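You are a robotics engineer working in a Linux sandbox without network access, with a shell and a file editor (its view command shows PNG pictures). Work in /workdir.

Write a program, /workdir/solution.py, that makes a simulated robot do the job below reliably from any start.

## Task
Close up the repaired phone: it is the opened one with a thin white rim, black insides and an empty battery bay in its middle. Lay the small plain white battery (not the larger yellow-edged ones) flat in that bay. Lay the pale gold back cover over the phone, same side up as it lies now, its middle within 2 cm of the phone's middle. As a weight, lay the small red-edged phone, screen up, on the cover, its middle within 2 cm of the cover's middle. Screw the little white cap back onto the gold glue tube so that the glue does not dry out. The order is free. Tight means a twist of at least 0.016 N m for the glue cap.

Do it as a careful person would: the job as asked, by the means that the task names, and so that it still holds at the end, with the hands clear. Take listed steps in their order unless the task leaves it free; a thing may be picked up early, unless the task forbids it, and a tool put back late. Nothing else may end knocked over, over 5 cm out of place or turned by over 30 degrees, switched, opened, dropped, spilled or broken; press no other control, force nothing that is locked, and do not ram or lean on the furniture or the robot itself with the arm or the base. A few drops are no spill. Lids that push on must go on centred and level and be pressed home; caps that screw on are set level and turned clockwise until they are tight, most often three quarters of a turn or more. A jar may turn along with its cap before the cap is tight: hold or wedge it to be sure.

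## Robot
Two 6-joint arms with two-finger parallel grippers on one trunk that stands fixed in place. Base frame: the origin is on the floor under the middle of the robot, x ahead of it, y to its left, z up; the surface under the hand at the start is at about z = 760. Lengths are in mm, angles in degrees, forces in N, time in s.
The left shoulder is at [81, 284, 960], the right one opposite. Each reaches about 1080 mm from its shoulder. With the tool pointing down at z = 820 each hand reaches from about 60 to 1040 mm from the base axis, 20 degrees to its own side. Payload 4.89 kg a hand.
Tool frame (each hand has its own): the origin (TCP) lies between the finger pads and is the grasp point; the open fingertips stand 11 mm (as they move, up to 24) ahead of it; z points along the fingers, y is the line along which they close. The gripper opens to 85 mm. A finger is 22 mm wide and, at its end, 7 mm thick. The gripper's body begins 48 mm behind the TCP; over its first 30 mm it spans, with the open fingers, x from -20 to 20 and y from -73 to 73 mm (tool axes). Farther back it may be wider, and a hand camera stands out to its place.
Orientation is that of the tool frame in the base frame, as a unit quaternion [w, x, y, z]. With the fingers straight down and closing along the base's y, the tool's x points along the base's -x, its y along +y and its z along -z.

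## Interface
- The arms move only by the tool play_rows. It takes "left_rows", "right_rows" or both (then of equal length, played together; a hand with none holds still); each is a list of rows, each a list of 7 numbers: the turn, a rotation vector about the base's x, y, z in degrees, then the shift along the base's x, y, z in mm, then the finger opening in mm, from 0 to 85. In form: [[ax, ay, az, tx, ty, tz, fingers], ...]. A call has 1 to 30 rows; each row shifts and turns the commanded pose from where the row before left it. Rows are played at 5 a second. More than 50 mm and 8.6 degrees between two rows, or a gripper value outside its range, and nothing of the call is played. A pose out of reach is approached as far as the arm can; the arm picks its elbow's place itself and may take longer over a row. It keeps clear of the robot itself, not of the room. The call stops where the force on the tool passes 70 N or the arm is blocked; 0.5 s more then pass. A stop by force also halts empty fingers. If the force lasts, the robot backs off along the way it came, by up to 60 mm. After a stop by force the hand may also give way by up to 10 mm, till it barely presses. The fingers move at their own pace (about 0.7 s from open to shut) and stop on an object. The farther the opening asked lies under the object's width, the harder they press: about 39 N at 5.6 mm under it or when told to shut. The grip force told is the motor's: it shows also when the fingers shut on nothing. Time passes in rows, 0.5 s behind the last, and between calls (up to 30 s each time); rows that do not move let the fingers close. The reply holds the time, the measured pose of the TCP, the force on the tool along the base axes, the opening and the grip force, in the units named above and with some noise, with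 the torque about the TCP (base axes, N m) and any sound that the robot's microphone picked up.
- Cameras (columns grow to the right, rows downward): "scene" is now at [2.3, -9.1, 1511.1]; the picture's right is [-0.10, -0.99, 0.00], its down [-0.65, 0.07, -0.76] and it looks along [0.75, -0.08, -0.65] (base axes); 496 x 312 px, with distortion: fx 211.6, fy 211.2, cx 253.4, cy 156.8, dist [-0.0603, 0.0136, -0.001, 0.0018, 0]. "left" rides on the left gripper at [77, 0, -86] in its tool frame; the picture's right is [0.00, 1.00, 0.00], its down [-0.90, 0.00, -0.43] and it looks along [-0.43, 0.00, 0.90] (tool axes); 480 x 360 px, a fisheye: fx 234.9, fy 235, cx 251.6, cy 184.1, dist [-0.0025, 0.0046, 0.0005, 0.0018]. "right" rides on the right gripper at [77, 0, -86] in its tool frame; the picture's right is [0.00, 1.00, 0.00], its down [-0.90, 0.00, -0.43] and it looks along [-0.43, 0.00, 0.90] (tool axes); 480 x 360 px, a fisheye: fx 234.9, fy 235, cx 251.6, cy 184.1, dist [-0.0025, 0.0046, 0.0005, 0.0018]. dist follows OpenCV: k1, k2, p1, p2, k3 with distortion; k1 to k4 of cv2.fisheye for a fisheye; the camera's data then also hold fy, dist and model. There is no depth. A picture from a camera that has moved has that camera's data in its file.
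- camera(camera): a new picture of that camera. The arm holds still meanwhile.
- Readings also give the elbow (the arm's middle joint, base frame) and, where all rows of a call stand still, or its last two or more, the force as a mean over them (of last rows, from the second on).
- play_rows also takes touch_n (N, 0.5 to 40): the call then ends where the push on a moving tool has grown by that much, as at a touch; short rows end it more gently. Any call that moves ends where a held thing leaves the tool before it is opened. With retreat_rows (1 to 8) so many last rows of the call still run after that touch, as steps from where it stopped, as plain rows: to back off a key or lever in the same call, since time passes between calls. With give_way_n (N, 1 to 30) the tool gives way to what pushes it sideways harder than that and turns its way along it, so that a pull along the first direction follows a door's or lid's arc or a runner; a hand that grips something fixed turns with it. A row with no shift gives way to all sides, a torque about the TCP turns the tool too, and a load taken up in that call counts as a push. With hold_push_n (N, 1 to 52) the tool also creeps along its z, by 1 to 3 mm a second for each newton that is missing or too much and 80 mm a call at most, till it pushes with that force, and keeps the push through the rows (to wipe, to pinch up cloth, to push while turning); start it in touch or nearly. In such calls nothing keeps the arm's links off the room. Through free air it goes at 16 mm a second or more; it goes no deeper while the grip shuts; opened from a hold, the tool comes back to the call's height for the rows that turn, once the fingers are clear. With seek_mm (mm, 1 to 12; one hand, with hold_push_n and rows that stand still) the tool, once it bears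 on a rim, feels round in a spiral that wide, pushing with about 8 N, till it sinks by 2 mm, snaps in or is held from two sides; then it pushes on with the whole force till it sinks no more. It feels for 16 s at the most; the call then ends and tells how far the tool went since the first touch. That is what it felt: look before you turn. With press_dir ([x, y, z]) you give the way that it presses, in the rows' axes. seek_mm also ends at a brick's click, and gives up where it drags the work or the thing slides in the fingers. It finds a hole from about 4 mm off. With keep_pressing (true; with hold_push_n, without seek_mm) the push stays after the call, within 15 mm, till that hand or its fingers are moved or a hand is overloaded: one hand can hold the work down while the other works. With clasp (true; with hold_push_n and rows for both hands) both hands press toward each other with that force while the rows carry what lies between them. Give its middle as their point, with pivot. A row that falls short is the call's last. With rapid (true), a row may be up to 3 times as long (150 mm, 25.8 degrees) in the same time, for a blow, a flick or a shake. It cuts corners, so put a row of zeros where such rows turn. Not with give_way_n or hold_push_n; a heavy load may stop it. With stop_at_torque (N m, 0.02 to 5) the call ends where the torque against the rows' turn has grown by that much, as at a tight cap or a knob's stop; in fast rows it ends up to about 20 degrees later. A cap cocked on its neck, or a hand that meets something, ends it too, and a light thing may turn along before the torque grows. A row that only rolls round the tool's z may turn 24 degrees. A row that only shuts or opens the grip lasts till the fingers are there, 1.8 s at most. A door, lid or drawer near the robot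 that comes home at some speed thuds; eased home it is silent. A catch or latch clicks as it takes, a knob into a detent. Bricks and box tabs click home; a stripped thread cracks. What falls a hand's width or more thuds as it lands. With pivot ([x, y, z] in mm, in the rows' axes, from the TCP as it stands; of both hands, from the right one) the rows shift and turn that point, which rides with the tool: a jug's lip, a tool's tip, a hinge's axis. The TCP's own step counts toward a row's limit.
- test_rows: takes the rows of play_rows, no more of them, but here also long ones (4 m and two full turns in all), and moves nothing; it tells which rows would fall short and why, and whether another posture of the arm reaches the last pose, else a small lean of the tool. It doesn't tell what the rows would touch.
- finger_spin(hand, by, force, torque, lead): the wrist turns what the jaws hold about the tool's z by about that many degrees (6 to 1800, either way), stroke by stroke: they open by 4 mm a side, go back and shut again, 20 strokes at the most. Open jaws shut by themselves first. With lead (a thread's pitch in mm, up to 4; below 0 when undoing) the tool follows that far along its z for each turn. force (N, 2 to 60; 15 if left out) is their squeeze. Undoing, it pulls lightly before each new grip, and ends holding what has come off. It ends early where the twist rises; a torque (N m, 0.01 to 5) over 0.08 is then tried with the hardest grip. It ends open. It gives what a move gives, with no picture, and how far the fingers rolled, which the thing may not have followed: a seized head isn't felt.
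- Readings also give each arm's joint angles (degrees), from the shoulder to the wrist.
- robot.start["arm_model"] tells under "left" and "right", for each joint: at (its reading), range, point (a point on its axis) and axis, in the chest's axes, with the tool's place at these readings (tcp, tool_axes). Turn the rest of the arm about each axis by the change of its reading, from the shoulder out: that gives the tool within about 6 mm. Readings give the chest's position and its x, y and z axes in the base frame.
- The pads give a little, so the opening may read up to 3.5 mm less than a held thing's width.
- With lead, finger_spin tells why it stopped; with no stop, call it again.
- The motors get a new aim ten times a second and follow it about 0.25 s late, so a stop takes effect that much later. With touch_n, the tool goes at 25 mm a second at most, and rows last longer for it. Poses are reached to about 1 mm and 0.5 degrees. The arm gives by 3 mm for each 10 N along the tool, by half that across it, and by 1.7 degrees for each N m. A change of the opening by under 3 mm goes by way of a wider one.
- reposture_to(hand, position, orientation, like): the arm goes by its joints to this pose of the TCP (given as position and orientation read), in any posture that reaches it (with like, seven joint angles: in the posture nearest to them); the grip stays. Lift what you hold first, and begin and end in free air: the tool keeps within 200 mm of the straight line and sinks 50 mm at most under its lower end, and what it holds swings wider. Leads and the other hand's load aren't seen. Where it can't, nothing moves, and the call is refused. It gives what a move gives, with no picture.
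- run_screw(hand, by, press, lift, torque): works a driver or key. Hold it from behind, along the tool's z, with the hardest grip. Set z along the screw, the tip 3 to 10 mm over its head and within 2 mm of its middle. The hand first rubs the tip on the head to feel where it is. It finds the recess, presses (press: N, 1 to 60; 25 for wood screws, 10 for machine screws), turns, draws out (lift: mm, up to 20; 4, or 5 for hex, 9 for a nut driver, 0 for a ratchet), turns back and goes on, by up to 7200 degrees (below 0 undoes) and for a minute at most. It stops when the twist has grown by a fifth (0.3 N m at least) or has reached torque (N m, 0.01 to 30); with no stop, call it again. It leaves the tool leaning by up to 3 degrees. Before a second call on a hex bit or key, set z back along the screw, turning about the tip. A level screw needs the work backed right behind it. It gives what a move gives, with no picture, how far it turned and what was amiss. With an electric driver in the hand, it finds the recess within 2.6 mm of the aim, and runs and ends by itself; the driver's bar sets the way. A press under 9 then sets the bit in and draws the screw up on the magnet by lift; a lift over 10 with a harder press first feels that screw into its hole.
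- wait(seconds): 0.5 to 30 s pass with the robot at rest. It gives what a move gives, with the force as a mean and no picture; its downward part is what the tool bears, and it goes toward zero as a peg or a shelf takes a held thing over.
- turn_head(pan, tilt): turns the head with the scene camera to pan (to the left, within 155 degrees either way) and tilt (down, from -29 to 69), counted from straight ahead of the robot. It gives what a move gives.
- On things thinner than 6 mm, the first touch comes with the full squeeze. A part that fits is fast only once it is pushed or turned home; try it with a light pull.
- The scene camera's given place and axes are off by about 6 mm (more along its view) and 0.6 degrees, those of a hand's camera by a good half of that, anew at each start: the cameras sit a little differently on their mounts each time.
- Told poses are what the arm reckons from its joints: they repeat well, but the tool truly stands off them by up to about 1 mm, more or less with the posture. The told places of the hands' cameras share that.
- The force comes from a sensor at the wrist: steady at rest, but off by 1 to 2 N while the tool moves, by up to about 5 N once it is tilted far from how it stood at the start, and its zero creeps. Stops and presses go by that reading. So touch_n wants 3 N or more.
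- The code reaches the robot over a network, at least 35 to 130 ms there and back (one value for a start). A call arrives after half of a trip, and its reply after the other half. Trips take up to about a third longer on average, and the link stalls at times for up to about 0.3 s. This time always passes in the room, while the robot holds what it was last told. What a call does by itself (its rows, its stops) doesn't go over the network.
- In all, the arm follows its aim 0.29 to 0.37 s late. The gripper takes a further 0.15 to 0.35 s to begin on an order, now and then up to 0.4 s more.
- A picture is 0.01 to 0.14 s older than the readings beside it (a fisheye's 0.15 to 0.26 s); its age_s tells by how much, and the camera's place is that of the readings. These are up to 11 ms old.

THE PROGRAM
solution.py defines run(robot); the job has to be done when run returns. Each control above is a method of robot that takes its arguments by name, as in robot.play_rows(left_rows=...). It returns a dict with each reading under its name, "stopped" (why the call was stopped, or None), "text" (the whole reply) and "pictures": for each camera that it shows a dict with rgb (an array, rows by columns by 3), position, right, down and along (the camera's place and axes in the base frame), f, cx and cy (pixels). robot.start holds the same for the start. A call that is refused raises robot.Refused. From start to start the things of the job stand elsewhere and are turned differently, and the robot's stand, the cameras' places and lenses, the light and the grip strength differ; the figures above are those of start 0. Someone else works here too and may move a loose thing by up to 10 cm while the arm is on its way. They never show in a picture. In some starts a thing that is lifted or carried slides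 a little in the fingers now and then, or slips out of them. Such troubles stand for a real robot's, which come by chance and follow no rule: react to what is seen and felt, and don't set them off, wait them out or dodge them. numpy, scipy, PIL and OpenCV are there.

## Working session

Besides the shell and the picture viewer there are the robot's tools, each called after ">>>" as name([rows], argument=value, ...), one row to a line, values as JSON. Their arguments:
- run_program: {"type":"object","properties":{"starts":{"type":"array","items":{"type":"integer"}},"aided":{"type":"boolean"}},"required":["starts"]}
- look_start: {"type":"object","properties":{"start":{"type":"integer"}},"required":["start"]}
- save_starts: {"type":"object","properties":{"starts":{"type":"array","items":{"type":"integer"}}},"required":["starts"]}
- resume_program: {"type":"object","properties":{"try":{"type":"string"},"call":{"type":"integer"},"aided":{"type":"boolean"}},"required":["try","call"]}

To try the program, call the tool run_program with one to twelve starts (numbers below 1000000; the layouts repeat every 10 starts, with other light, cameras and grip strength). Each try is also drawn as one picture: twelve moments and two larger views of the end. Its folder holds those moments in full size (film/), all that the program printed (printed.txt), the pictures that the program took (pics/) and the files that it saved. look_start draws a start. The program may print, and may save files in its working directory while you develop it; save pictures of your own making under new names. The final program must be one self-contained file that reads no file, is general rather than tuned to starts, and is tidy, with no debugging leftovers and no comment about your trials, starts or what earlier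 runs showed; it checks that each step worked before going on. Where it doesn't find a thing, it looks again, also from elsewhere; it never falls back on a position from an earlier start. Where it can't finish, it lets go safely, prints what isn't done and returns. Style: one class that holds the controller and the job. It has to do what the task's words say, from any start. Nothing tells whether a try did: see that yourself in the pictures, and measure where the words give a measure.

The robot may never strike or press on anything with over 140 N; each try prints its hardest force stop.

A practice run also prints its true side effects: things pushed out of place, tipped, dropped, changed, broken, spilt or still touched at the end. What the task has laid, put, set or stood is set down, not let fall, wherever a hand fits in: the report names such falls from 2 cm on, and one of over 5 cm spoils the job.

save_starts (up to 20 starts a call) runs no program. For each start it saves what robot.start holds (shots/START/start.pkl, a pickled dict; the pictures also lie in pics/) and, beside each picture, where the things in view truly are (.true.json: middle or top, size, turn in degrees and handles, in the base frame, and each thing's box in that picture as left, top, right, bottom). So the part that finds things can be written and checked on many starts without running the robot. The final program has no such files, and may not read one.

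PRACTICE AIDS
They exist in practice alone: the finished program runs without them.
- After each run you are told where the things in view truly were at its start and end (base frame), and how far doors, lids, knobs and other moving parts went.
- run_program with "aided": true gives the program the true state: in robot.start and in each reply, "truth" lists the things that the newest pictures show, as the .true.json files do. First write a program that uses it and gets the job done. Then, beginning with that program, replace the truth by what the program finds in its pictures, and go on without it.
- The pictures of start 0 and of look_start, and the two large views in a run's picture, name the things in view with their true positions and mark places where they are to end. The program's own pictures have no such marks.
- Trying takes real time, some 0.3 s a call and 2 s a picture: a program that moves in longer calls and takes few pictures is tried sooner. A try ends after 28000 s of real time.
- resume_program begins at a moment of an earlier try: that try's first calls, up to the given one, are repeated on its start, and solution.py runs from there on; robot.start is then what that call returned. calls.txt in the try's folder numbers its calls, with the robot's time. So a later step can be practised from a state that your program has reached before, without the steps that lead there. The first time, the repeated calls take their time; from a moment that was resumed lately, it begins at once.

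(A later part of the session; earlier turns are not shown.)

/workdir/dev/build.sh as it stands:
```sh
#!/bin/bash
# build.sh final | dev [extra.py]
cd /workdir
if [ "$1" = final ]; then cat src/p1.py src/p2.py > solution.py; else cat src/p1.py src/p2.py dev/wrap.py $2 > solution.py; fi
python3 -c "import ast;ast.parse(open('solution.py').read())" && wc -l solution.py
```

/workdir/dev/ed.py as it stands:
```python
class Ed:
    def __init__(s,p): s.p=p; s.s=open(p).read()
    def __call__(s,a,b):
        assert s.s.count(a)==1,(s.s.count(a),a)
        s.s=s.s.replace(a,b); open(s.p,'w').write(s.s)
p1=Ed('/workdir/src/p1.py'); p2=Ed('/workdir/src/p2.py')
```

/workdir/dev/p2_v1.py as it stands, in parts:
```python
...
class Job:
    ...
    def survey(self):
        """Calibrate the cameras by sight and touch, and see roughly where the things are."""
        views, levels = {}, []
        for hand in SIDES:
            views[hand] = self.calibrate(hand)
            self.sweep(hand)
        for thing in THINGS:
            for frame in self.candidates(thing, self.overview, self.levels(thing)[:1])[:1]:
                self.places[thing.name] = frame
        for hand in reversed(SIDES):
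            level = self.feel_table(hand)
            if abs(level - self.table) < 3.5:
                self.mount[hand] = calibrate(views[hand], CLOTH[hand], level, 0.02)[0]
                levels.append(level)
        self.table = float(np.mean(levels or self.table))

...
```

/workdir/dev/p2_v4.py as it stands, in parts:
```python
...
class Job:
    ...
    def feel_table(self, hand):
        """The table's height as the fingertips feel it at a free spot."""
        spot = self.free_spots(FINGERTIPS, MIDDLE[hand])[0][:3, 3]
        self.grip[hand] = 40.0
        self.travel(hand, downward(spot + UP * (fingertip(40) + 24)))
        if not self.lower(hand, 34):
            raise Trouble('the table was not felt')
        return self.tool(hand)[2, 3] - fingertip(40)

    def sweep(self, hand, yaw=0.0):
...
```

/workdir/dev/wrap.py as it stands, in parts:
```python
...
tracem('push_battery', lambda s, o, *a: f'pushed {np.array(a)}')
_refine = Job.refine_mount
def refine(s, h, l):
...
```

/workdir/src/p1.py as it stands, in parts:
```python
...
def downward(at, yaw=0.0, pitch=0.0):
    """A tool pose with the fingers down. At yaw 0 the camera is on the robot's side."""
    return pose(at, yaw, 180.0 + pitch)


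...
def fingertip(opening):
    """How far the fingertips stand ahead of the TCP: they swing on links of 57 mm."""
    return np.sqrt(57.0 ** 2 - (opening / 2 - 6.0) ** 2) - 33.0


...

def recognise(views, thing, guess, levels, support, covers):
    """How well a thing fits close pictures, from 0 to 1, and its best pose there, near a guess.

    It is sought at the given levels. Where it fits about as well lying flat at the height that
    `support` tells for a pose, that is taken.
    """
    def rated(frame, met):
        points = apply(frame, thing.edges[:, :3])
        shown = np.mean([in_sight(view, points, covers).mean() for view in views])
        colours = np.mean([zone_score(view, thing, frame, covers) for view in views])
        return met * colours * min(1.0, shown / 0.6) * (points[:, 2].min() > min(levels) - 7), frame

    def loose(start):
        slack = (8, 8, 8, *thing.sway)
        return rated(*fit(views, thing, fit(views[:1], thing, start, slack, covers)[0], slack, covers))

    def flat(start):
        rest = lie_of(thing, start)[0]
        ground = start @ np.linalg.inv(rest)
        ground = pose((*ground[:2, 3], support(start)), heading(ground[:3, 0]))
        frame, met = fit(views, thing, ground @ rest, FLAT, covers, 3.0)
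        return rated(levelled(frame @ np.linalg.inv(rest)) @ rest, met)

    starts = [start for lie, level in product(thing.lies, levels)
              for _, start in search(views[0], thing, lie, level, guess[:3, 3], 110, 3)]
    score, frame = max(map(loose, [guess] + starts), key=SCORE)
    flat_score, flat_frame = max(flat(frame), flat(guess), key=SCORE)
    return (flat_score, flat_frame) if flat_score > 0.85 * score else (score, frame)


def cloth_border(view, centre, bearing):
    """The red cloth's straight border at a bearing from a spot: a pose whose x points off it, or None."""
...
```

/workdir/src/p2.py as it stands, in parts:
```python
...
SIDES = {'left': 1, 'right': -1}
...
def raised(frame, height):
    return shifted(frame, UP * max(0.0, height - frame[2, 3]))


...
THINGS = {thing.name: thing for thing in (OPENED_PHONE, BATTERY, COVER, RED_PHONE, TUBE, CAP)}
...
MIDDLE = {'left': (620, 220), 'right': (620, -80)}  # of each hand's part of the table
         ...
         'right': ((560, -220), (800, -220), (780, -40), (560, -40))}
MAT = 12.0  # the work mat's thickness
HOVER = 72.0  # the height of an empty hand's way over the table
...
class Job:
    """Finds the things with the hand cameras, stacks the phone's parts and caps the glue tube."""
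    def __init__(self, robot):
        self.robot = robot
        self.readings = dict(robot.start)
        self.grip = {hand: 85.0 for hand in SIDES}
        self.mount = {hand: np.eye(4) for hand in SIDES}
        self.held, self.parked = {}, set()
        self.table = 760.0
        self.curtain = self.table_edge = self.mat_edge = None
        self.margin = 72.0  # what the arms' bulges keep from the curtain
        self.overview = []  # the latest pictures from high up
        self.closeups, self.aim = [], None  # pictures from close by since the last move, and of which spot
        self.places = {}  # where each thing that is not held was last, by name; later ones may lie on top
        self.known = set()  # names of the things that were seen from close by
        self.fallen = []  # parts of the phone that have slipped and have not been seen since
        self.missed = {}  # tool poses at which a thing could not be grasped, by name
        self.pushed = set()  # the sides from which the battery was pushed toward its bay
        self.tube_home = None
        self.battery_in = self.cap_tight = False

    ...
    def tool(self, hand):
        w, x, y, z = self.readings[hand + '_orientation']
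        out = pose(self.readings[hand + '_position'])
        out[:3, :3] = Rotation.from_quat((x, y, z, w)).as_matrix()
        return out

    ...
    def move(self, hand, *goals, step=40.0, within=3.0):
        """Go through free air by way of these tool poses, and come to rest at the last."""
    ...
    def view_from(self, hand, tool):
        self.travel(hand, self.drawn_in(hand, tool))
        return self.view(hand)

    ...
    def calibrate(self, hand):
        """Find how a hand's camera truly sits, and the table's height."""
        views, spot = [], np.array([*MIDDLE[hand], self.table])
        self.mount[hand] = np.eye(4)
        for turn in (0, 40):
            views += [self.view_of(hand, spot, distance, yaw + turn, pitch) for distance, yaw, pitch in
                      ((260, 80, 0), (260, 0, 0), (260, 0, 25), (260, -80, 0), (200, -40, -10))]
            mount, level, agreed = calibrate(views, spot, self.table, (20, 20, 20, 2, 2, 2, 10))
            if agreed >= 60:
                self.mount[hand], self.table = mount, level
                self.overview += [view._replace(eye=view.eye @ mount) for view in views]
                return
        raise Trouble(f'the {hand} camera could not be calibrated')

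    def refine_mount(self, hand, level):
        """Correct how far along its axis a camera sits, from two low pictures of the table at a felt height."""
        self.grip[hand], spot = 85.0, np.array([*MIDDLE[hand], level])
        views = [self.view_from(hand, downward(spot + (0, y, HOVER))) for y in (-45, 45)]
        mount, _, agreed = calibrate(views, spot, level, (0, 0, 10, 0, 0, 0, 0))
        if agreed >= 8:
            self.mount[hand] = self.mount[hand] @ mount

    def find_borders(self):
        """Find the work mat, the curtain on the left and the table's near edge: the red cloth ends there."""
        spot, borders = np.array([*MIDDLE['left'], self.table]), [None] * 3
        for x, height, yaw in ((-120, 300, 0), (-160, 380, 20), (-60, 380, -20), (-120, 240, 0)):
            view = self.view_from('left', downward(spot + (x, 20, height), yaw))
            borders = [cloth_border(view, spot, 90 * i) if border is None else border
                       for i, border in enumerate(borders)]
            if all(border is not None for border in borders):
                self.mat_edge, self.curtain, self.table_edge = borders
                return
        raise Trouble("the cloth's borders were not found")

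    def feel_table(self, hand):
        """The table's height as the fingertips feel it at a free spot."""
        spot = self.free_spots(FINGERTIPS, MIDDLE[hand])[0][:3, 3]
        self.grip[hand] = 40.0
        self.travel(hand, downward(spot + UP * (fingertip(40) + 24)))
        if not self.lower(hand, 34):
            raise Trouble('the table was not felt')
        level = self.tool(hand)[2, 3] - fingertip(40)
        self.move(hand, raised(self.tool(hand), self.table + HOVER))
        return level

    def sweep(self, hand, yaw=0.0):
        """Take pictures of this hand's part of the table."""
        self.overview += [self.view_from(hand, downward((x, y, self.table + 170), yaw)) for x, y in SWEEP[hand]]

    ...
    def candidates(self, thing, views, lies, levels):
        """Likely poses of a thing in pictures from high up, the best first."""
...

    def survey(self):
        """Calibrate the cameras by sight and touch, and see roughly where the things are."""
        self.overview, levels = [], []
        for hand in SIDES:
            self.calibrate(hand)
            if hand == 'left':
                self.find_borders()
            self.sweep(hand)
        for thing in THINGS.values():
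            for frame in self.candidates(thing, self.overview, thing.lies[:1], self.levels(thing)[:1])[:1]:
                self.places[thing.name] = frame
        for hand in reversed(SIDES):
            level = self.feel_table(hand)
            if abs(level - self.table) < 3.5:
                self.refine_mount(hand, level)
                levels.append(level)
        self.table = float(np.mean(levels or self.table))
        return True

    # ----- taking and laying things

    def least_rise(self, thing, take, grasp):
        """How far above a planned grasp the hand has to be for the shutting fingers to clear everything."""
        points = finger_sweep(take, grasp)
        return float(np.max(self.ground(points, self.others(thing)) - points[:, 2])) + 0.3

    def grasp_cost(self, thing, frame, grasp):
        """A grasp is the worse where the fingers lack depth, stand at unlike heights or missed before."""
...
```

```bash
cd /workdir/dev; cat > e.py <<'E'
from ed import *
s=open('../src/p2.py').read()
a=s.index("    def refine_mount("); b=s.index("    def find_borders")
p2(s[a:b],"")
p2('''        level = self.tool(hand)[2, 3] - fingertip(40)
        self.move(hand, raised(self.tool(hand), self.table + HOVER))
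        return level
''','''        return self.tool(hand)[2, 3] - fingertip(40)
''')
p2('''        self.overview, levels = [], []
        for hand in SIDES:
            self.calibrate(hand)
            if hand == 'left':
                self.find_borders()
            self.sweep(hand)
''','''        views, levels = {}, []
        for hand in SIDES:
            self.overview = views[hand] = self.calibrate(hand)
            if hand == 'left':
                self.find_borders()
            self.sweep(hand)
''')
s=open('../src/p2.py').read()
a=s.index("    def survey("); b=s.index("    # ----- taking and laying")
p2(s[a:b],'''    def survey(self):
        """Calibrate the cameras by sight and touch, and see roughly where the things are."""
        views, levels = {}, []
        for hand in SIDES:
            views[hand] = self.calibrate(hand)
            if hand == 'left':
                views[hand] += self.find_borders()
            views[hand] += self.sweep(hand)
        for thing in THINGS.values():
            found = self.candidates(thing, views['left'] + views['right'], thing.lies[:1], self.levels(thing)[:1])
            if found:
                self.places[thing.name] = found[0]
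        for hand in reversed(SIDES):
            level = self.feel_table(hand)
            if abs(level - self.table) < 3.5:
                self.mount[hand] = self.mount[hand] @ calibrate(views[hand], MIDDLE[hand], level, MOUNT + (0,))[0]
                levels.append(level)
        self.table = float(np.mean(levels or self.table))
        return True

''')
p2('''        """Find how a hand's camera truly sits, and the table's height."""''',
'''        """Find how a hand's camera truly sits, and the table's height. Gives the pictures that it took."""''')
p2("calibrate(views, spot, self.table, (20, 20, 20, 2, 2, 2, 10))","calibrate(views, spot, self.table, MOUNT + (10,))")
p2('''                self.overview += [view._replace(eye=view.eye @ mount) for view in views]
                return
''','''                return [view._replace(eye=view.eye @ mount) for view in views]
''')
p2('''        """Find the work mat, the curtain on the left and the table's near edge: the red cloth ends there."""
        spot, borders = np.array([*MIDDLE['left'], self.table]), [None] * 3
        for x, height, yaw in ((-120, 300, 0), (-160, 380, 20), (-60, 380, -20), (-120, 240, 0)):
            view = self.view_from('left', downward(spot + (x, 20, height), yaw))
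            borders = [cloth_border(view, spot, 90 * i) if border is None else border
                       for i, border in enumerate(borders)]
            if all(border is not None for border in borders):
                self.mat_edge, self.curtain, self.table_edge = borders
                return
''','''        """Find the work mat, the curtain on the left and the table's near edge: the red cloth ends there.

        Gives the pictures that it took.
        """
        spot, borders, views = np.array([*MIDDLE['left'], self.table]), [None] * 3, []
        for x, height, yaw in ((-120, 300, 0), (-160, 380, 20), (-60, 380, -20), (-120, 240, 0)):
            views.append(self.view_from('left', downward(spot + (x, 20, height), yaw)))
            borders = [cloth_border(views[-1], spot, 90 * i) if border is None else border
                       for i, border in enumerate(borders)]
            if all(border is not None for border in borders):
                self.mat_edge, self.curtain, self.table_edge = borders
                return views
''')
p2('''        """Take pictures of this hand's part of the table."""
        self.overview += [self.view_from''','''        """Pictures of this hand's part of the table."""
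        return [self.view_from''')
p2('''            self.overview = []
            for hand in SIDES:
                self.sweep(hand, yaw)
            yield from self.candidates(thing, self.overview, thing.lies, self.levels(thing))
''','''            views = [view for hand in SIDES for view in self.sweep(hand, yaw)]
            yield from self.candidates(thing, views, thing.lies, self.levels(thing))
''')
p2('''        self.overview = []  # the latest pictures from high up
''','')
p2('''MAT = 12.0 ''','''MOUNT = (20, 20, 20, 2, 2, 2)  # how far a camera may be shifted and turned on its mount
MAT = 12.0 ''')
s=open('wrap.py').read(); a=s.index("_refine = Job")
open('wrap.py','w').write(s[:a]+'''_survey = Job.survey
def survey(s):
    _survey(s); pickle.dump({k: (m, s.table, 0) for k, m in s.mount.items()}, open('cal.pkl', 'wb')); return True
Job.survey = survey
''')
E
python3 e.py; grep -n overview ../src/*.py; ./build.sh dev
rm -f ../runs/022_start40/log.pkl; df -h /workdir | tail -1
```

```text
1643 solution.py
/dev/vda        252G  6.0G   76G   8% /
```

>>> run_program(starts=[44,45,46,47,48,49])

```text
start 44: the program ran to its end; ended at 434 s after 183 calls; force stops 0; side effects: none; picture: runs/024_start44/film.png
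truly, at the start (base frame, mm): spare battery middle [614.0, 154.0, 762.0], turned 70.0 degrees; battery bay top [805.0, 126.0, 776.0], turned -90.0 degrees; back cover middle [427.0, 101.0, 763.0], turned -90.0 degrees; opened phone middle [824.0, 127.0, 776.0], turned -90.0 degrees; phone middle [615.0, 62.0, 765.0], turned -90.0 degrees; glue tube middle [669.0, -103.0, 769.0], turned -45.0 degrees; screwdriver middle [799.0, 225.0, 775.0], turned -155.0 degrees; glue cap middle [670.0, -230.0, 771.0], turned -90.0 degrees; speaker module middle [761.0, 127.0, 778.0], turned -90.0 degrees; backless phone middle [928.0, 301.0, 783.0], turned -87.0 degrees; long phone frame middle [927.0, 299.0, 775.0], turned -85.0 degrees; board cover middle [868.0, 127.0, 778.0], turned -90.0 degrees; nylon spudger middle [929.0, 256.0, 774.0], turned -87.0 degrees; pry stick middle [939.0, 232.0, 773.0], turned -94.0 degrees; pry lever middle [943.0, 218.0, 774.0], turned -97.0 degrees; steel spudger middle [943.0, 245.0, 773.0], turned -90.0 degrees
truly, at the end (base frame, mm): battery bay top [805.0, 126.0, 776.0], turned -90.0 degrees; back cover middle [824.0, 126.0, 783.0], turned -90.0 degrees; opened phone middle [824.0, 127.0, 776.0], turned -90.0 degrees; phone middle [823.0, 127.0, 786.0], turned -90.0 degrees; glue tube middle [670.0, -103.0, 769.0], turned -44.0 degrees; screw dish middle [665.0, -575.0, 767.0], turned -90.0 degrees; swivel cap middle [774.0, 279.0, 775.0], turned to 0.0 degrees (shut 0.0, open 360.0); screwdriver middle [799.0, 225.0, 775.0], turned -155.0 degrees; temperature dial middle [763.0, -678.0, 790.0], turned to 0.0 degrees (shut 0.0, open 120.0); speaker module middle [761.0, 127.0, 778.0], turned -90.0 degrees; glue cap middle [698.0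, -74.0, 769.0], turned 136.0 degrees
truly, parts that move: tweezer leg turns from 0 (shut) to 3 (open) degrees: -0 at the start, -0 to -0 on the way, -0 at the end; swivel cap turns from 0 (shut) to 360 (open) degrees: 0 at the start, 0 to 0 on the way, 0 at the end; temperature dial turns from 0 (shut) to 120 (open) degrees: 0 at the start, 0 to 0 on the way, 0 at the end; wallet flap turns from 178 (shut) to 0 (open) degrees: 0 at the start, 0 to 0 on the way, 0 at the end; clamp jaw turns from 0 (shut) to 20 (open) degrees: -0.2 at the start, -0.2 to -0.2 on the way, -0.2 at the end; power key slides from 0 (shut) to 1 (open) mm: -0 at the start, -0 to -0 on the way, -0 at the end
All done.
calls 184 t 433.9 cpu 54

start 45: the program ran to its end; ended at 437 s after 181 calls; force stops 0; side effects: none; picture: runs/024_start45/film.png
truly, at the start (base frame, mm): spare battery middle [469.0, 317.0, 762.0], turned -44.0 degrees; battery bay top [855.0, 226.0, 776.0], turned -90.0 degrees; back cover middle [639.0, 106.0, 763.0], turned -90.0 degrees; opened phone middle [874.0, 227.0, 776.0], turned -90.0 degrees; phone middle [512.0, -36.0, 765.0], turned -90.0 degrees; glue tube middle [719.0, -3.0, 769.0], turned -45.0 degrees; glue cap middle [720.0, -130.0, 771.0], turned -90.0 degrees; screwdriver middle [849.0, 325.0, 775.0], turned -155.0 degrees; speaker module middle [811.0, 227.0, 778.0], turned -90.0 degrees; screw dish middle [715.0, -475.0, 767.0], turned -90.0 degrees; backless phone middle [978.0, 401.0, 783.0], turned -87.0 degrees; long phone frame middle [977.0, 399.0, 775.0], turned -85.0 degrees; board cover middle [918.0, 227.0, 778.0], turned -90.0 degrees
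truly, at the end (base frame, mm): battery bay top [855.0, 226.0, 776.0], turned -90.0 degrees; back cover middle [874.0, 226.0, 783.0], turned -90.0 degrees; opened phone middle [874.0, 227.0, 776.0], turned -90.0 degrees; phone middle [874.0, 227.0, 786.0], turned -90.0 degrees; glue tube middle [721.0, -1.0, 769.0], turned -45.0 degrees; screw dish middle [715.0, -475.0, 767.0], turned -90.0 degrees; swivel cap middle [824.0, 379.0, 775.0], turned to 0.0 degrees (shut 0.0, open 360.0); screwdriver middle [849.0, 325.0, 775.0], turned -155.0 degrees; temperature dial middle [813.0, -578.0, 790.0], turned to 0.0 degrees (shut 0.0, open 120.0)
truly, parts that move: temperature dial turns from 0 (shut) to 120 (open) degrees: 0 at the start, 0 to 0 on the way, 0 at the end; warming plate switch turns from -12 (shut) to 12 (open) degrees: -12 at the start, -12 to -12 on the way, -12 at the end; tweezer leg turns from 0 (shut) to 3 (open) degrees: -0 at the start, -0 to -0 on the way, -0 at the end; swivel cap turns from 0 (shut) to 360 (open) degrees: 0 at the start, 0 to 0 on the way, 0 at the end; wallet flap turns from 178 (shut) to 0 (open) degrees: 0 at the start, 0 to 0 on the way, 0 at the end
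All done.
calls 182 t 436.9 cpu 56

start 46: the program ran to its end; ended at 427 s after 188 calls; force stops 0; side effects: none; picture: runs/024_start46/film.png
truly, at the start (base frame, mm): spare battery middle [516.0, 356.0, 762.0], turned 9.0 degrees; battery bay top [855.0, 126.0, 776.0], turned -90.0 degrees; back cover middle [657.0, -4.0, 763.0], turned -90.0 degrees; opened phone middle [874.0, 127.0, 776.0], turned -90.0 degrees; phone middle [558.0, 75.0, 765.0], turned -90.0 degrees; glue tube middle [719.0, -103.0, 769.0], turned -45.0 degrees; glue cap middle [720.0, -230.0, 771.0], turned -90.0 degrees; bit wallet middle [945.0, -202.0, 778.0], turned -93.0 degrees; opening strip middle [879.0, -31.0, 772.0], turned -85.0 degrees; wallet flap middle [939.0, -305.0, 773.0], turned to 0.0 degrees (shut 178.0, open 0.0); tweezer leg middle [889.0, 17.0, 776.0], turned to -0.0 degrees (shut 0.0, open 3.0); pointed spudger middle [930.0, -3.0, 775.0], turned -81.0 degrees; screwdriver middle [849.0, 225.0, 775.0], turned -155.0 degrees; dust brush middle [952.0, -12.0, 775.0], turned -82.0 degrees; screw dish middle [715.0, -575.0, 767.0], turned -90.0 degrees; speaker module middle [811.0, 127.0, 778.0], turned -90.0 degrees
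truly, at the end (base frame, mm): battery bay top [856.0, 126.0, 776.0], turned -90.0 degrees; back cover middle [875.0, 126.0, 783.0], turned -90.0 degrees; opened phone middle [875.0, 127.0, 776.0], turned -90.0 degrees; phone middle [874.0, 127.0, 786.0], turned -90.0 degrees; glue tube middle [721.0, -103.0, 769.0], turned -44.0 degrees; screw dish middle [715.0, -575.0, 767.0], turned -90.0 degrees; swivel cap middle [824.0, 279.0, 775.0], turned to 0.0 degrees (shut 0.0, open 360.0); screwdriver middle [849.0, 225.0, 775.0], turned -155.0 degrees
truly, parts that move: wallet flap turns from 178 (shut) to 0 (open) degrees: 0 at the start, 0 to 0 on the way, 0 at the end; tweezer leg turns from 0 (shut) to 3 (open) degrees: -0 at the start, -0 to -0 on the way, -0 at the end; swivel cap turns from 0 (shut) to 360 (open) degrees: 0 at the start, 0 to 0 on the way, 0 at the end; power key slides from 0 (shut) to 1 (open) mm: -0 at the start, -0 to -0 on the way, -0 at the end
All done.
calls 189 t 426.6 cpu 56

start 47: the program ran to its end; ended at 482 s after 212 calls; force stops 0; side effects: none; picture: runs/024_start47/film.png
truly, at the start (base frame, mm): spare battery middle [589.0, 187.0, 762.0], turned -32.0 degrees; battery bay top [855.0, 176.0, 776.0], turned -90.0 degrees; back cover middle [563.0, 45.0, 763.0], turned -90.0 degrees; opened phone middle [874.0, 177.0, 776.0], turned -90.0 degrees; phone middle [602.0, -47.0, 765.0], turned -90.0 degrees; glue tube middle [719.0, -53.0, 769.0], turned -45.0 degrees; glue cap middle [720.0, -180.0, 771.0], turned -90.0 degrees; speaker module middle [811.0, 177.0, 778.0], turned -90.0 degrees; wallet flap middle [939.0, -255.0, 773.0], turned to 0.0 degrees (shut 178.0, open 0.0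); bit wallet middle [945.0, -152.0, 778.0], turned -93.0 degrees; screwdriver middle [849.0, 275.0, 775.0], turned -155.0 degrees; opening strip middle [879.0, 19.0, 772.0], turned -85.0 degrees; screw dish middle [715.0, -525.0, 767.0], turned -90.0 degrees; tweezer leg middle [889.0, 67.0, 776.0], turned to -0.0 degrees (shut 0.0, open 3.0); board cover middle [918.0, 177.0, 778.0], turned -90.0 degrees; pointed spudger middle [930.0, 47.0, 775.0], turned -81.0 degrees
truly, at the end (base frame, mm): battery bay top [855.0, 176.0, 776.0], turned -90.0 degrees; back cover middle [874.0, 176.0, 783.0], turned -90.0 degrees; opened phone middle [874.0, 177.0, 776.0], turned -90.0 degrees; phone middle [874.0, 177.0, 786.0], turned -89.0 degrees; glue tube middle [718.0, -55.0, 769.0], turned -45.0 degrees; screw dish middle [715.0, -525.0, 767.0], turned -90.0 degrees; swivel cap middle [824.0, 329.0, 775.0], turned to 0.0 degrees (shut 0.0, open 360.0); screwdriver middle [849.0, 275.0, 775.0], turned -155.0 degrees; temperature dial middle [813.0, -628.0, 790.0], turned to 0.0 degrees (shut 0.0, open 120.0)
truly, parts that move: wallet flap turns from 178 (shut) to 0 (open) degrees: 0 at the start, 0 to 0 on the way, 0 at the end; tweezer leg turns from 0 (shut) to 3 (open) degrees: -0 at the start, -0 to -0 on the way, -0 at the end; temperature dial turns from 0 (shut) to 120 (open) degrees: 0 at the start, 0 to 0 on the way, 0 at the end; swivel cap turns from 0 (shut) to 360 (open) degrees: 0 at the start, 0 to 0 on the way, 0 at the end; power key slides from 0 (shut) to 1 (open) mm: -0 at the start, -0 to -0 on the way, -0 at the end
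The battery slipped out of the fingers.
All done.
calls 213 t 481.5 cpu 57

start 48: the program ran to its end; ended at 445 s after 178 calls; force stops 0; side effects: none; picture: runs/024_start48/film.png
truly, at the start (base frame, mm): spare battery middle [514.0, 352.0, 762.0], turned 34.0 degrees; battery bay top [805.0, 126.0, 776.0], turned -90.0 degrees; back cover middle [529.0, -122.0, 763.0], turned -90.0 degrees; opened phone middle [824.0, 127.0, 776.0], turned -90.0 degrees; phone middle [424.0, 80.0, 765.0], turned -90.0 degrees; glue tube middle [669.0, -103.0, 769.0], turned -45.0 degrees; glue cap middle [670.0, -230.0, 771.0], turned -90.0 degrees; screwdriver middle [799.0, 225.0, 775.0], turned -155.0 degrees; speaker module middle [761.0, 127.0, 778.0], turned -90.0 degrees; opening strip middle [829.0, -31.0, 772.0], turned -85.0 degrees; tweezer leg middle [839.0, 17.0, 776.0], turned to -0.0 degrees (shut 0.0, open 3.0)
truly, at the end (base frame, mm): battery bay top [805.0, 126.0, 776.0], turned -90.0 degrees; back cover middle [823.0, 125.0, 783.0], turned -91.0 degrees; opened phone middle [824.0, 127.0, 776.0], turned -90.0 degrees; phone middle [823.0, 127.0, 786.0], turned -91.0 degrees; glue tube middle [671.0, -103.0, 769.0], turned -45.0 degrees; screw dish middle [665.0, -575.0, 767.0], turned -90.0 degrees; swivel cap middle [774.0, 279.0, 775.0], turned to 0.0 degrees (shut 0.0, open 360.0); screwdriver middle [799.0, 225.0, 775.0], turned -155.0 degrees; temperature dial middle [763.0, -678.0, 790.0], turned to 0.0 degrees (shut 0.0, open 120.0); glue cap middle [700.0, -74.0, 769.0], turned 135.0 degrees
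truly, parts that move: tweezer leg turns from 0 (shut) to 3 (open) degrees: -0 at the start, -0 to -0 on the way, -0 at the end; temperature dial turns from 0 (shut) to 120 (open) degrees: 0 at the start, 0 to 0 on the way, 0 at the end; swivel cap turns from 0 (shut) to 360 (open) degrees: 0 at the start, 0 to 0 on the way, 0 at the end; wallet flap turns from 178 (shut) to 0 (open) degrees: 0 at the start, 0 to 0 on the way, 0 at the end; power key slides from 0 (shut) to 1 (open) mm: -0 at the start, -0 to -0 on the way, -0 at the end; clamp jaw turns from 0 (shut) to 20 (open) degrees: -0.2 at the start, -0.2 to -0.2 on the way, -0.2 at the end
All done.
calls 179 t 445.2 cpu 54

start 49: the program ran to its end; ended at 478 s after 204 calls; force stops 0; side effects: none; picture: runs/024_start49/film.png
truly, at the start (base frame, mm): spare battery middle [776.0, 436.0, 762.0], turned -22.0 degrees; battery bay top [905.0, 226.0, 776.0], turned -90.0 degrees; back cover middle [538.0, 233.0, 763.0], turned -90.0 degrees; opened phone middle [924.0, 227.0, 776.0], turned -90.0 degrees; phone middle [635.0, -39.0, 765.0], turned -90.0 degrees; glue tube middle [769.0, -3.0, 769.0], turned -45.0 degrees; glue cap middle [770.0, -130.0, 771.0], turned -90.0 degrees; opening strip middle [930.0, 69.0, 772.0], turned -85.0 degrees; screwdriver middle [899.0, 325.0, 775.0], turned -155.0 degrees; bit wallet middle [995.0, -102.0, 778.0], turned -93.0 degrees; tweezer leg middle [939.0, 117.0, 776.0], turned to -0.0 degrees (shut 0.0, open 3.0); speaker module middle [861.0, 227.0, 778.0], turned -90.0 degrees; wallet flap middle [989.0, -205.0, 773.0], turned to 0.0 degrees (shut 178.0, open 0.0); pointed spudger middle [980.0, 97.0, 775.0], turned -81.0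 degrees; dust brush middle [1002.0, 88.0, 775.0], turned -82.0 degrees
truly, at the end (base frame, mm): battery bay top [905.0, 226.0, 776.0], turned -90.0 degrees; back cover middle [925.0, 226.0, 783.0], turned -90.0 degrees; opened phone middle [924.0, 227.0, 776.0], turned -90.0 degrees; phone middle [924.0, 227.0, 786.0], turned -90.0 degrees; glue tube middle [768.0, -2.0, 769.0], turned -45.0 degrees; screw dish middle [765.0, -475.0, 767.0], turned -90.0 degrees; swivel cap middle [874.0, 379.0, 775.0], turned to 0.0 degrees (shut 0.0, open 360.0)
truly, parts that move: tweezer leg turns from 0 (shut) to 3 (open) degrees: -0 at the start, -0 to -0 on the way, -0 at the end; wallet flap turns from 178 (shut) to 0 (open) degrees: 0 at the start, 0 to 0 on the way, 0 at the end; swivel cap turns from 0 (shut) to 360 (open) degrees: 0 at the start, 0 to 0 on the way, 0 at the end; temperature dial turns from 0 (shut) to 120 (open) degrees: 0 at the start, 0 to 0 on the way, 0 at the end; power key slides from 0 (shut) to 1 (open) mm: -0 at the start, -0 to -0 on the way, -0 at the end
All done.
calls 205 t 478.3 cpu 58
```

View /workdir/runs/024_start47/film.png

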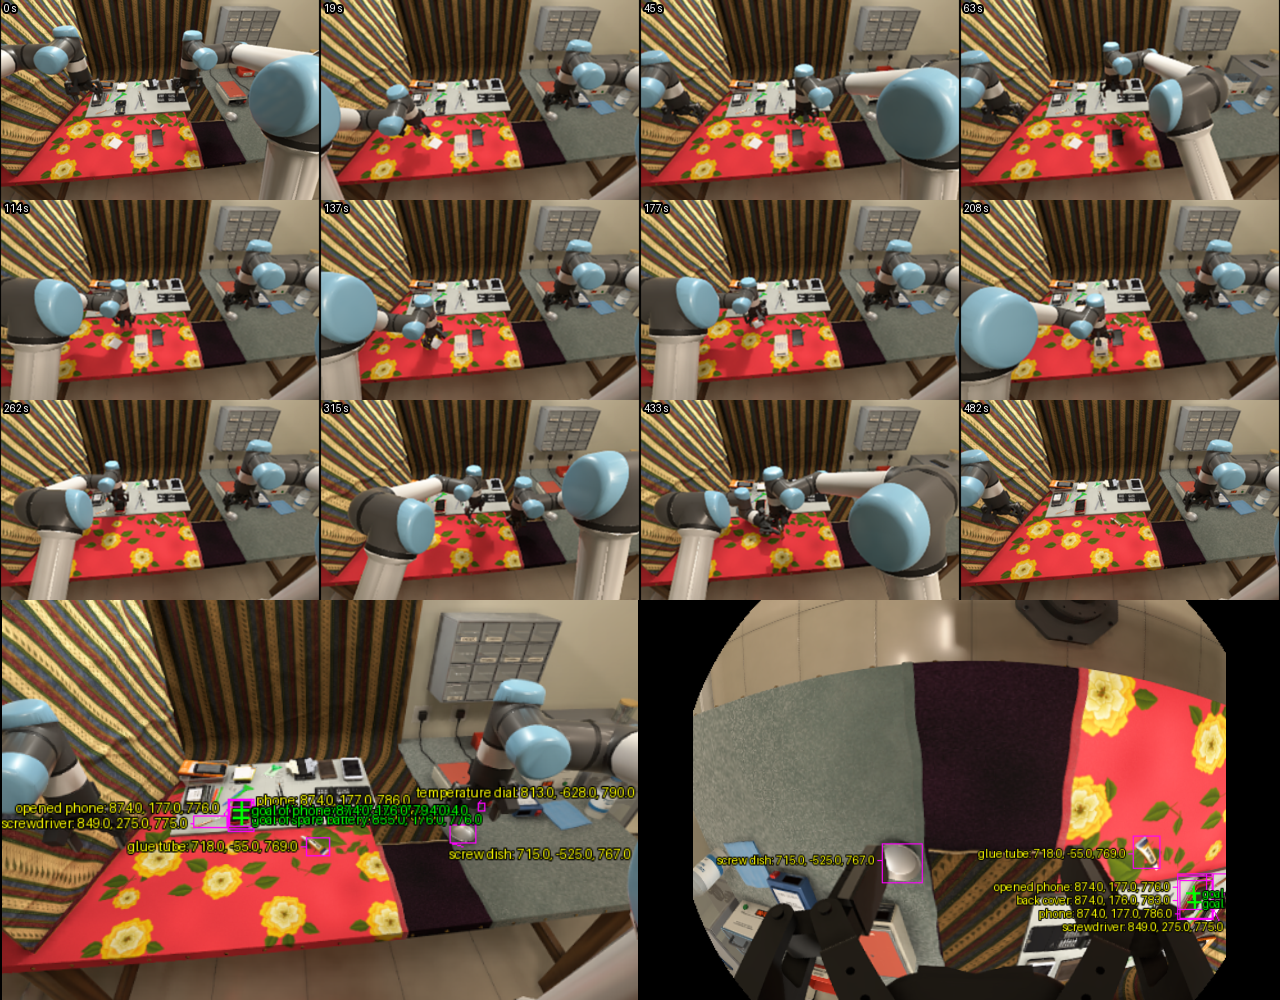

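```bash
cd /workdir; for r in runs/024*; do echo "== $r"; grep "recognise\|finger_spin\|pushed\|TROUBLE\|LEANT" $r/dbg.txt | sed 's/recognise//; s/finger_spin: the twist at the wrist rose to the torque asked for/spin/' | awk '{$1=$1};1' | cut -c1-62 | awk '{ if ($0 ~ /spin/) printf "spin %s; ", $NF; else printf "%s; ", $0 }' | sed 's/ 0\. 0\. \]/]/g' | cut -c1-1000; echo; done
```

```text
== runs/024_start44
opened phone 0.80 [824.3 127.9 771.9 0.1]; battery 1.00 [616.2 153.8 759.9 160.2]; opened phone 0.92 [824. 126.9 772.2 0.4]; battery 0.96 [806.1 126. 776.1 0.1]; back cover 0.89 [427.1 101.2 760.2 -0.]; back cover 0.69 [823.4 127. 779.5 -0.3]; red phone 0.89 [615.6 62.5 760.1 0.1]; red phone 0.88 [823.7 127.6 780.2 0.1]; back cover 0.51 [823.7 128.4 779.5 -0.4]; glue tube 0.78 [ 669.4 -102.1 759.9 44.7]; glue cap 0.84 [ 670.4 -230.5 760.4 30.8]; spin 345.0; spin 1.0; spin 1.0; glue tube 0.87 [ 669.7 -103.1 759.8 46.2]; glue tube 0.86 [ 669.7 -103.1 759.8 46.2]; red phone 0.85 [823.3 126.8 780.6 0.2]; back cover 0.47 [823.6 126.6 779.6 0.5]; 

== runs/024_start45
opened phone 0.92 [874.3 226.8 772.2 0.]; battery 0.97 [468.1 314.9 760.5 46.]; opened phone 0.89 [874.1 227. 772.3 -0.]; battery 0.95 [853.8 225.5 776.5 0.2]; back cover 0.89 [639.3 105.6 760.7 -0.1]; back cover 0.77 [874.6 226.1 780.3 -0.2]; red phone 0.95 [512.7 -36.5 760.5 -0.1]; red phone 0.90 [874.8 227. 780.9 0.2]; back cover 0.62 [874.9 226.2 779.8 -0.5]; glue tube 0.80 [719.5 -3.5 760.2 45.]; glue cap 0.97 [ 720.4 -130.4 760.1 22.4]; spin 357.0; spin 0.0; spin 1.0; glue tube 0.84 [721.1 -2.2 760.1 44.9]; glue tube 0.85 [721.1 -2.2 760.1 44.9]; red phone 0.89 [874. 226.9 780.8 0.3]; back cover 0.56 [874.8 226.9 780.4 -0.2]; 

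== runs/024_start46
opened phone 0.88 [874.8 127.4 772.5 0.1]; battery 0.89 [517.1 354.3 760.8 98.6]; opened phone 0.91 [875. 127.3 772.5 0.1]; battery 0.89 [854.9 126. 776.6 0.7]; back cover 0.80 [657.8 -4. 761. 0.1]; back cover 0.70 [875.3 126.7 780.2 0.1]; red phone 0.84 [559.1 75.2 761. 0.1]; red phone 0.64 [874.6 127. 781.1 0.5]; back cover 0.56 [875.4 126.5 779.9 -0.1]; glue tube 0.80 [ 719.7 -102.9 760.4 45.1]; glue cap 0.97 [ 720.3 -230.7 760.5 0.9]; spin 356.0; spin 1.0; spin 7.0; glue tube 0.81 [ 721. -104. 760.5 45.9]; glue tube 0.82 [ 721. -104. 760.5 45.9]; red phone 0.72 [873.9 126.8 781.1 0.7]; back cover 0.61 [875.2 127.1 780.6 -0.1]; 

== runs/024_start47
opened phone 0.94 [873.5 176.9 771.5 0.2]; battery 0.90 [587.7 184.3 760.1 57.9]; battery 0.98 [736.7 183.5 760.2 28.9]; battery 0.79 [737.2 183.5 759.7 29.]; opened phone 0.81 [874.1 177.2 771.2 0.2]; battery 1.00 [737.1 183.7 760.3 28.7]; opened phone 0.92 [873.1 176.4 771.6 0.4]; battery 0.93 [853.7 175.5 775.6 0.2]; back cover 0.80 [562.3 44.5 760. -0.]; back cover 0.66 [873.5 176.6 779.5 0.3]; red phone 0.88 [601.6 -47.4 759.8 0.]; red phone 0.69 [874.6 176.6 780. 0.6]; back cover 0.51 [873.2 176.3 779.1 0.1]; glue tube 0.76 [718.4 -53.3 759.6 45.]; glue cap 0.97 [ 719.9 -179.4 759.9 29.2]; spin 347.0; spin 13.0; spin 1.0; glue tube 0.76 [717.4 -54.8 759.9 45.4]; glue tube 0.76 [717.4 -54.8 759.9 45.4]; red phone 0.81 [874. 177. 779.8 0.8]; back cover 0.46 [873.4 176.6 779.2 0.4]; 

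== runs/024_start48
opened phone 0.93 [824.3 126.7 772.1 -0.]; battery 0.98 [515.4 349.7 760.3 123.9]; opened phone 0.93 [824.3 126.2 772.5 0.2]; battery 0.97 [805.9 125.7 776.4 0.2]; back cover 0.83 [ 529.2 -122.6 760.3 -0.]; back cover 0.75 [823.4 125.5 779.9 -0.4]; red phone 0.90 [424.5 79.5 760.4 -0.]; red phone 0.79 [823.5 126.9 780.6 -1.2]; back cover 0.54 [823.4 125.8 779.9 -0.6]; glue tube 0.85 [ 669.2 -103.5 759.9 44.8]; glue cap 0.94 [ 670.1 -230.8 760.3 25.3]; spin 342.0; spin 0.0; spin 0.0; glue tube 0.84 [ 670.9 -103.7 760.1 45.]; glue tube 0.84 [ 670.9 -103.7 760.1 45.]; red phone 0.84 [823.2 126.5 780.7 -1.1]; back cover 0.60 [823.7 126.1 780.5 -0.4]; 

== runs/024_start49
opened phone 0.75 [924.2 227.1 772.2 0.1]; battery 0.69 [796.5 498.4 761.2 68.9 -0.2 2.9]; battery 0.90 [797.4 501.3 761.3 69. 2.4 0.4]; opened phone 0.84 [923.9 227. 772.6 0.2]; battery 0.88 [902. 225.9 776.9 -1.]; [88] pushed [180. 34. 1.6 0.1]; opened phone 0.85 [923.9 227.1 772.6 0.2]; battery 0.97 [903.2 225.9 776.7 -0.4]; back cover 0.92 [537.2 232.9 760.7 0.]; back cover 0.77 [924.5 226.3 780.7 -0.2]; red phone 0.87 [634.6 -39.3 760.8 0.]; red phone 0.89 [923.9 226.3 781.2 0.2]; back cover 0.50 [924.6 226.6 780.4 -0.4]; glue tube 0.76 [768.4 -3.3 760.2 44.5]; glue cap 0.95 [ 770.3 -129.5 760.4 0.9]; spin 354.0; spin 1.0; spin 1.0; glue tube 0.87 [767.4 -3.1 760.2 44.9]; glue tube 0.87 [767.4 -3.1 760.2 44.9]; red phone 0.88 [923.6 226.1 781.1 0.2]; back cover 0.61 [924.6 226.7 780.7 -0.2]; 
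```

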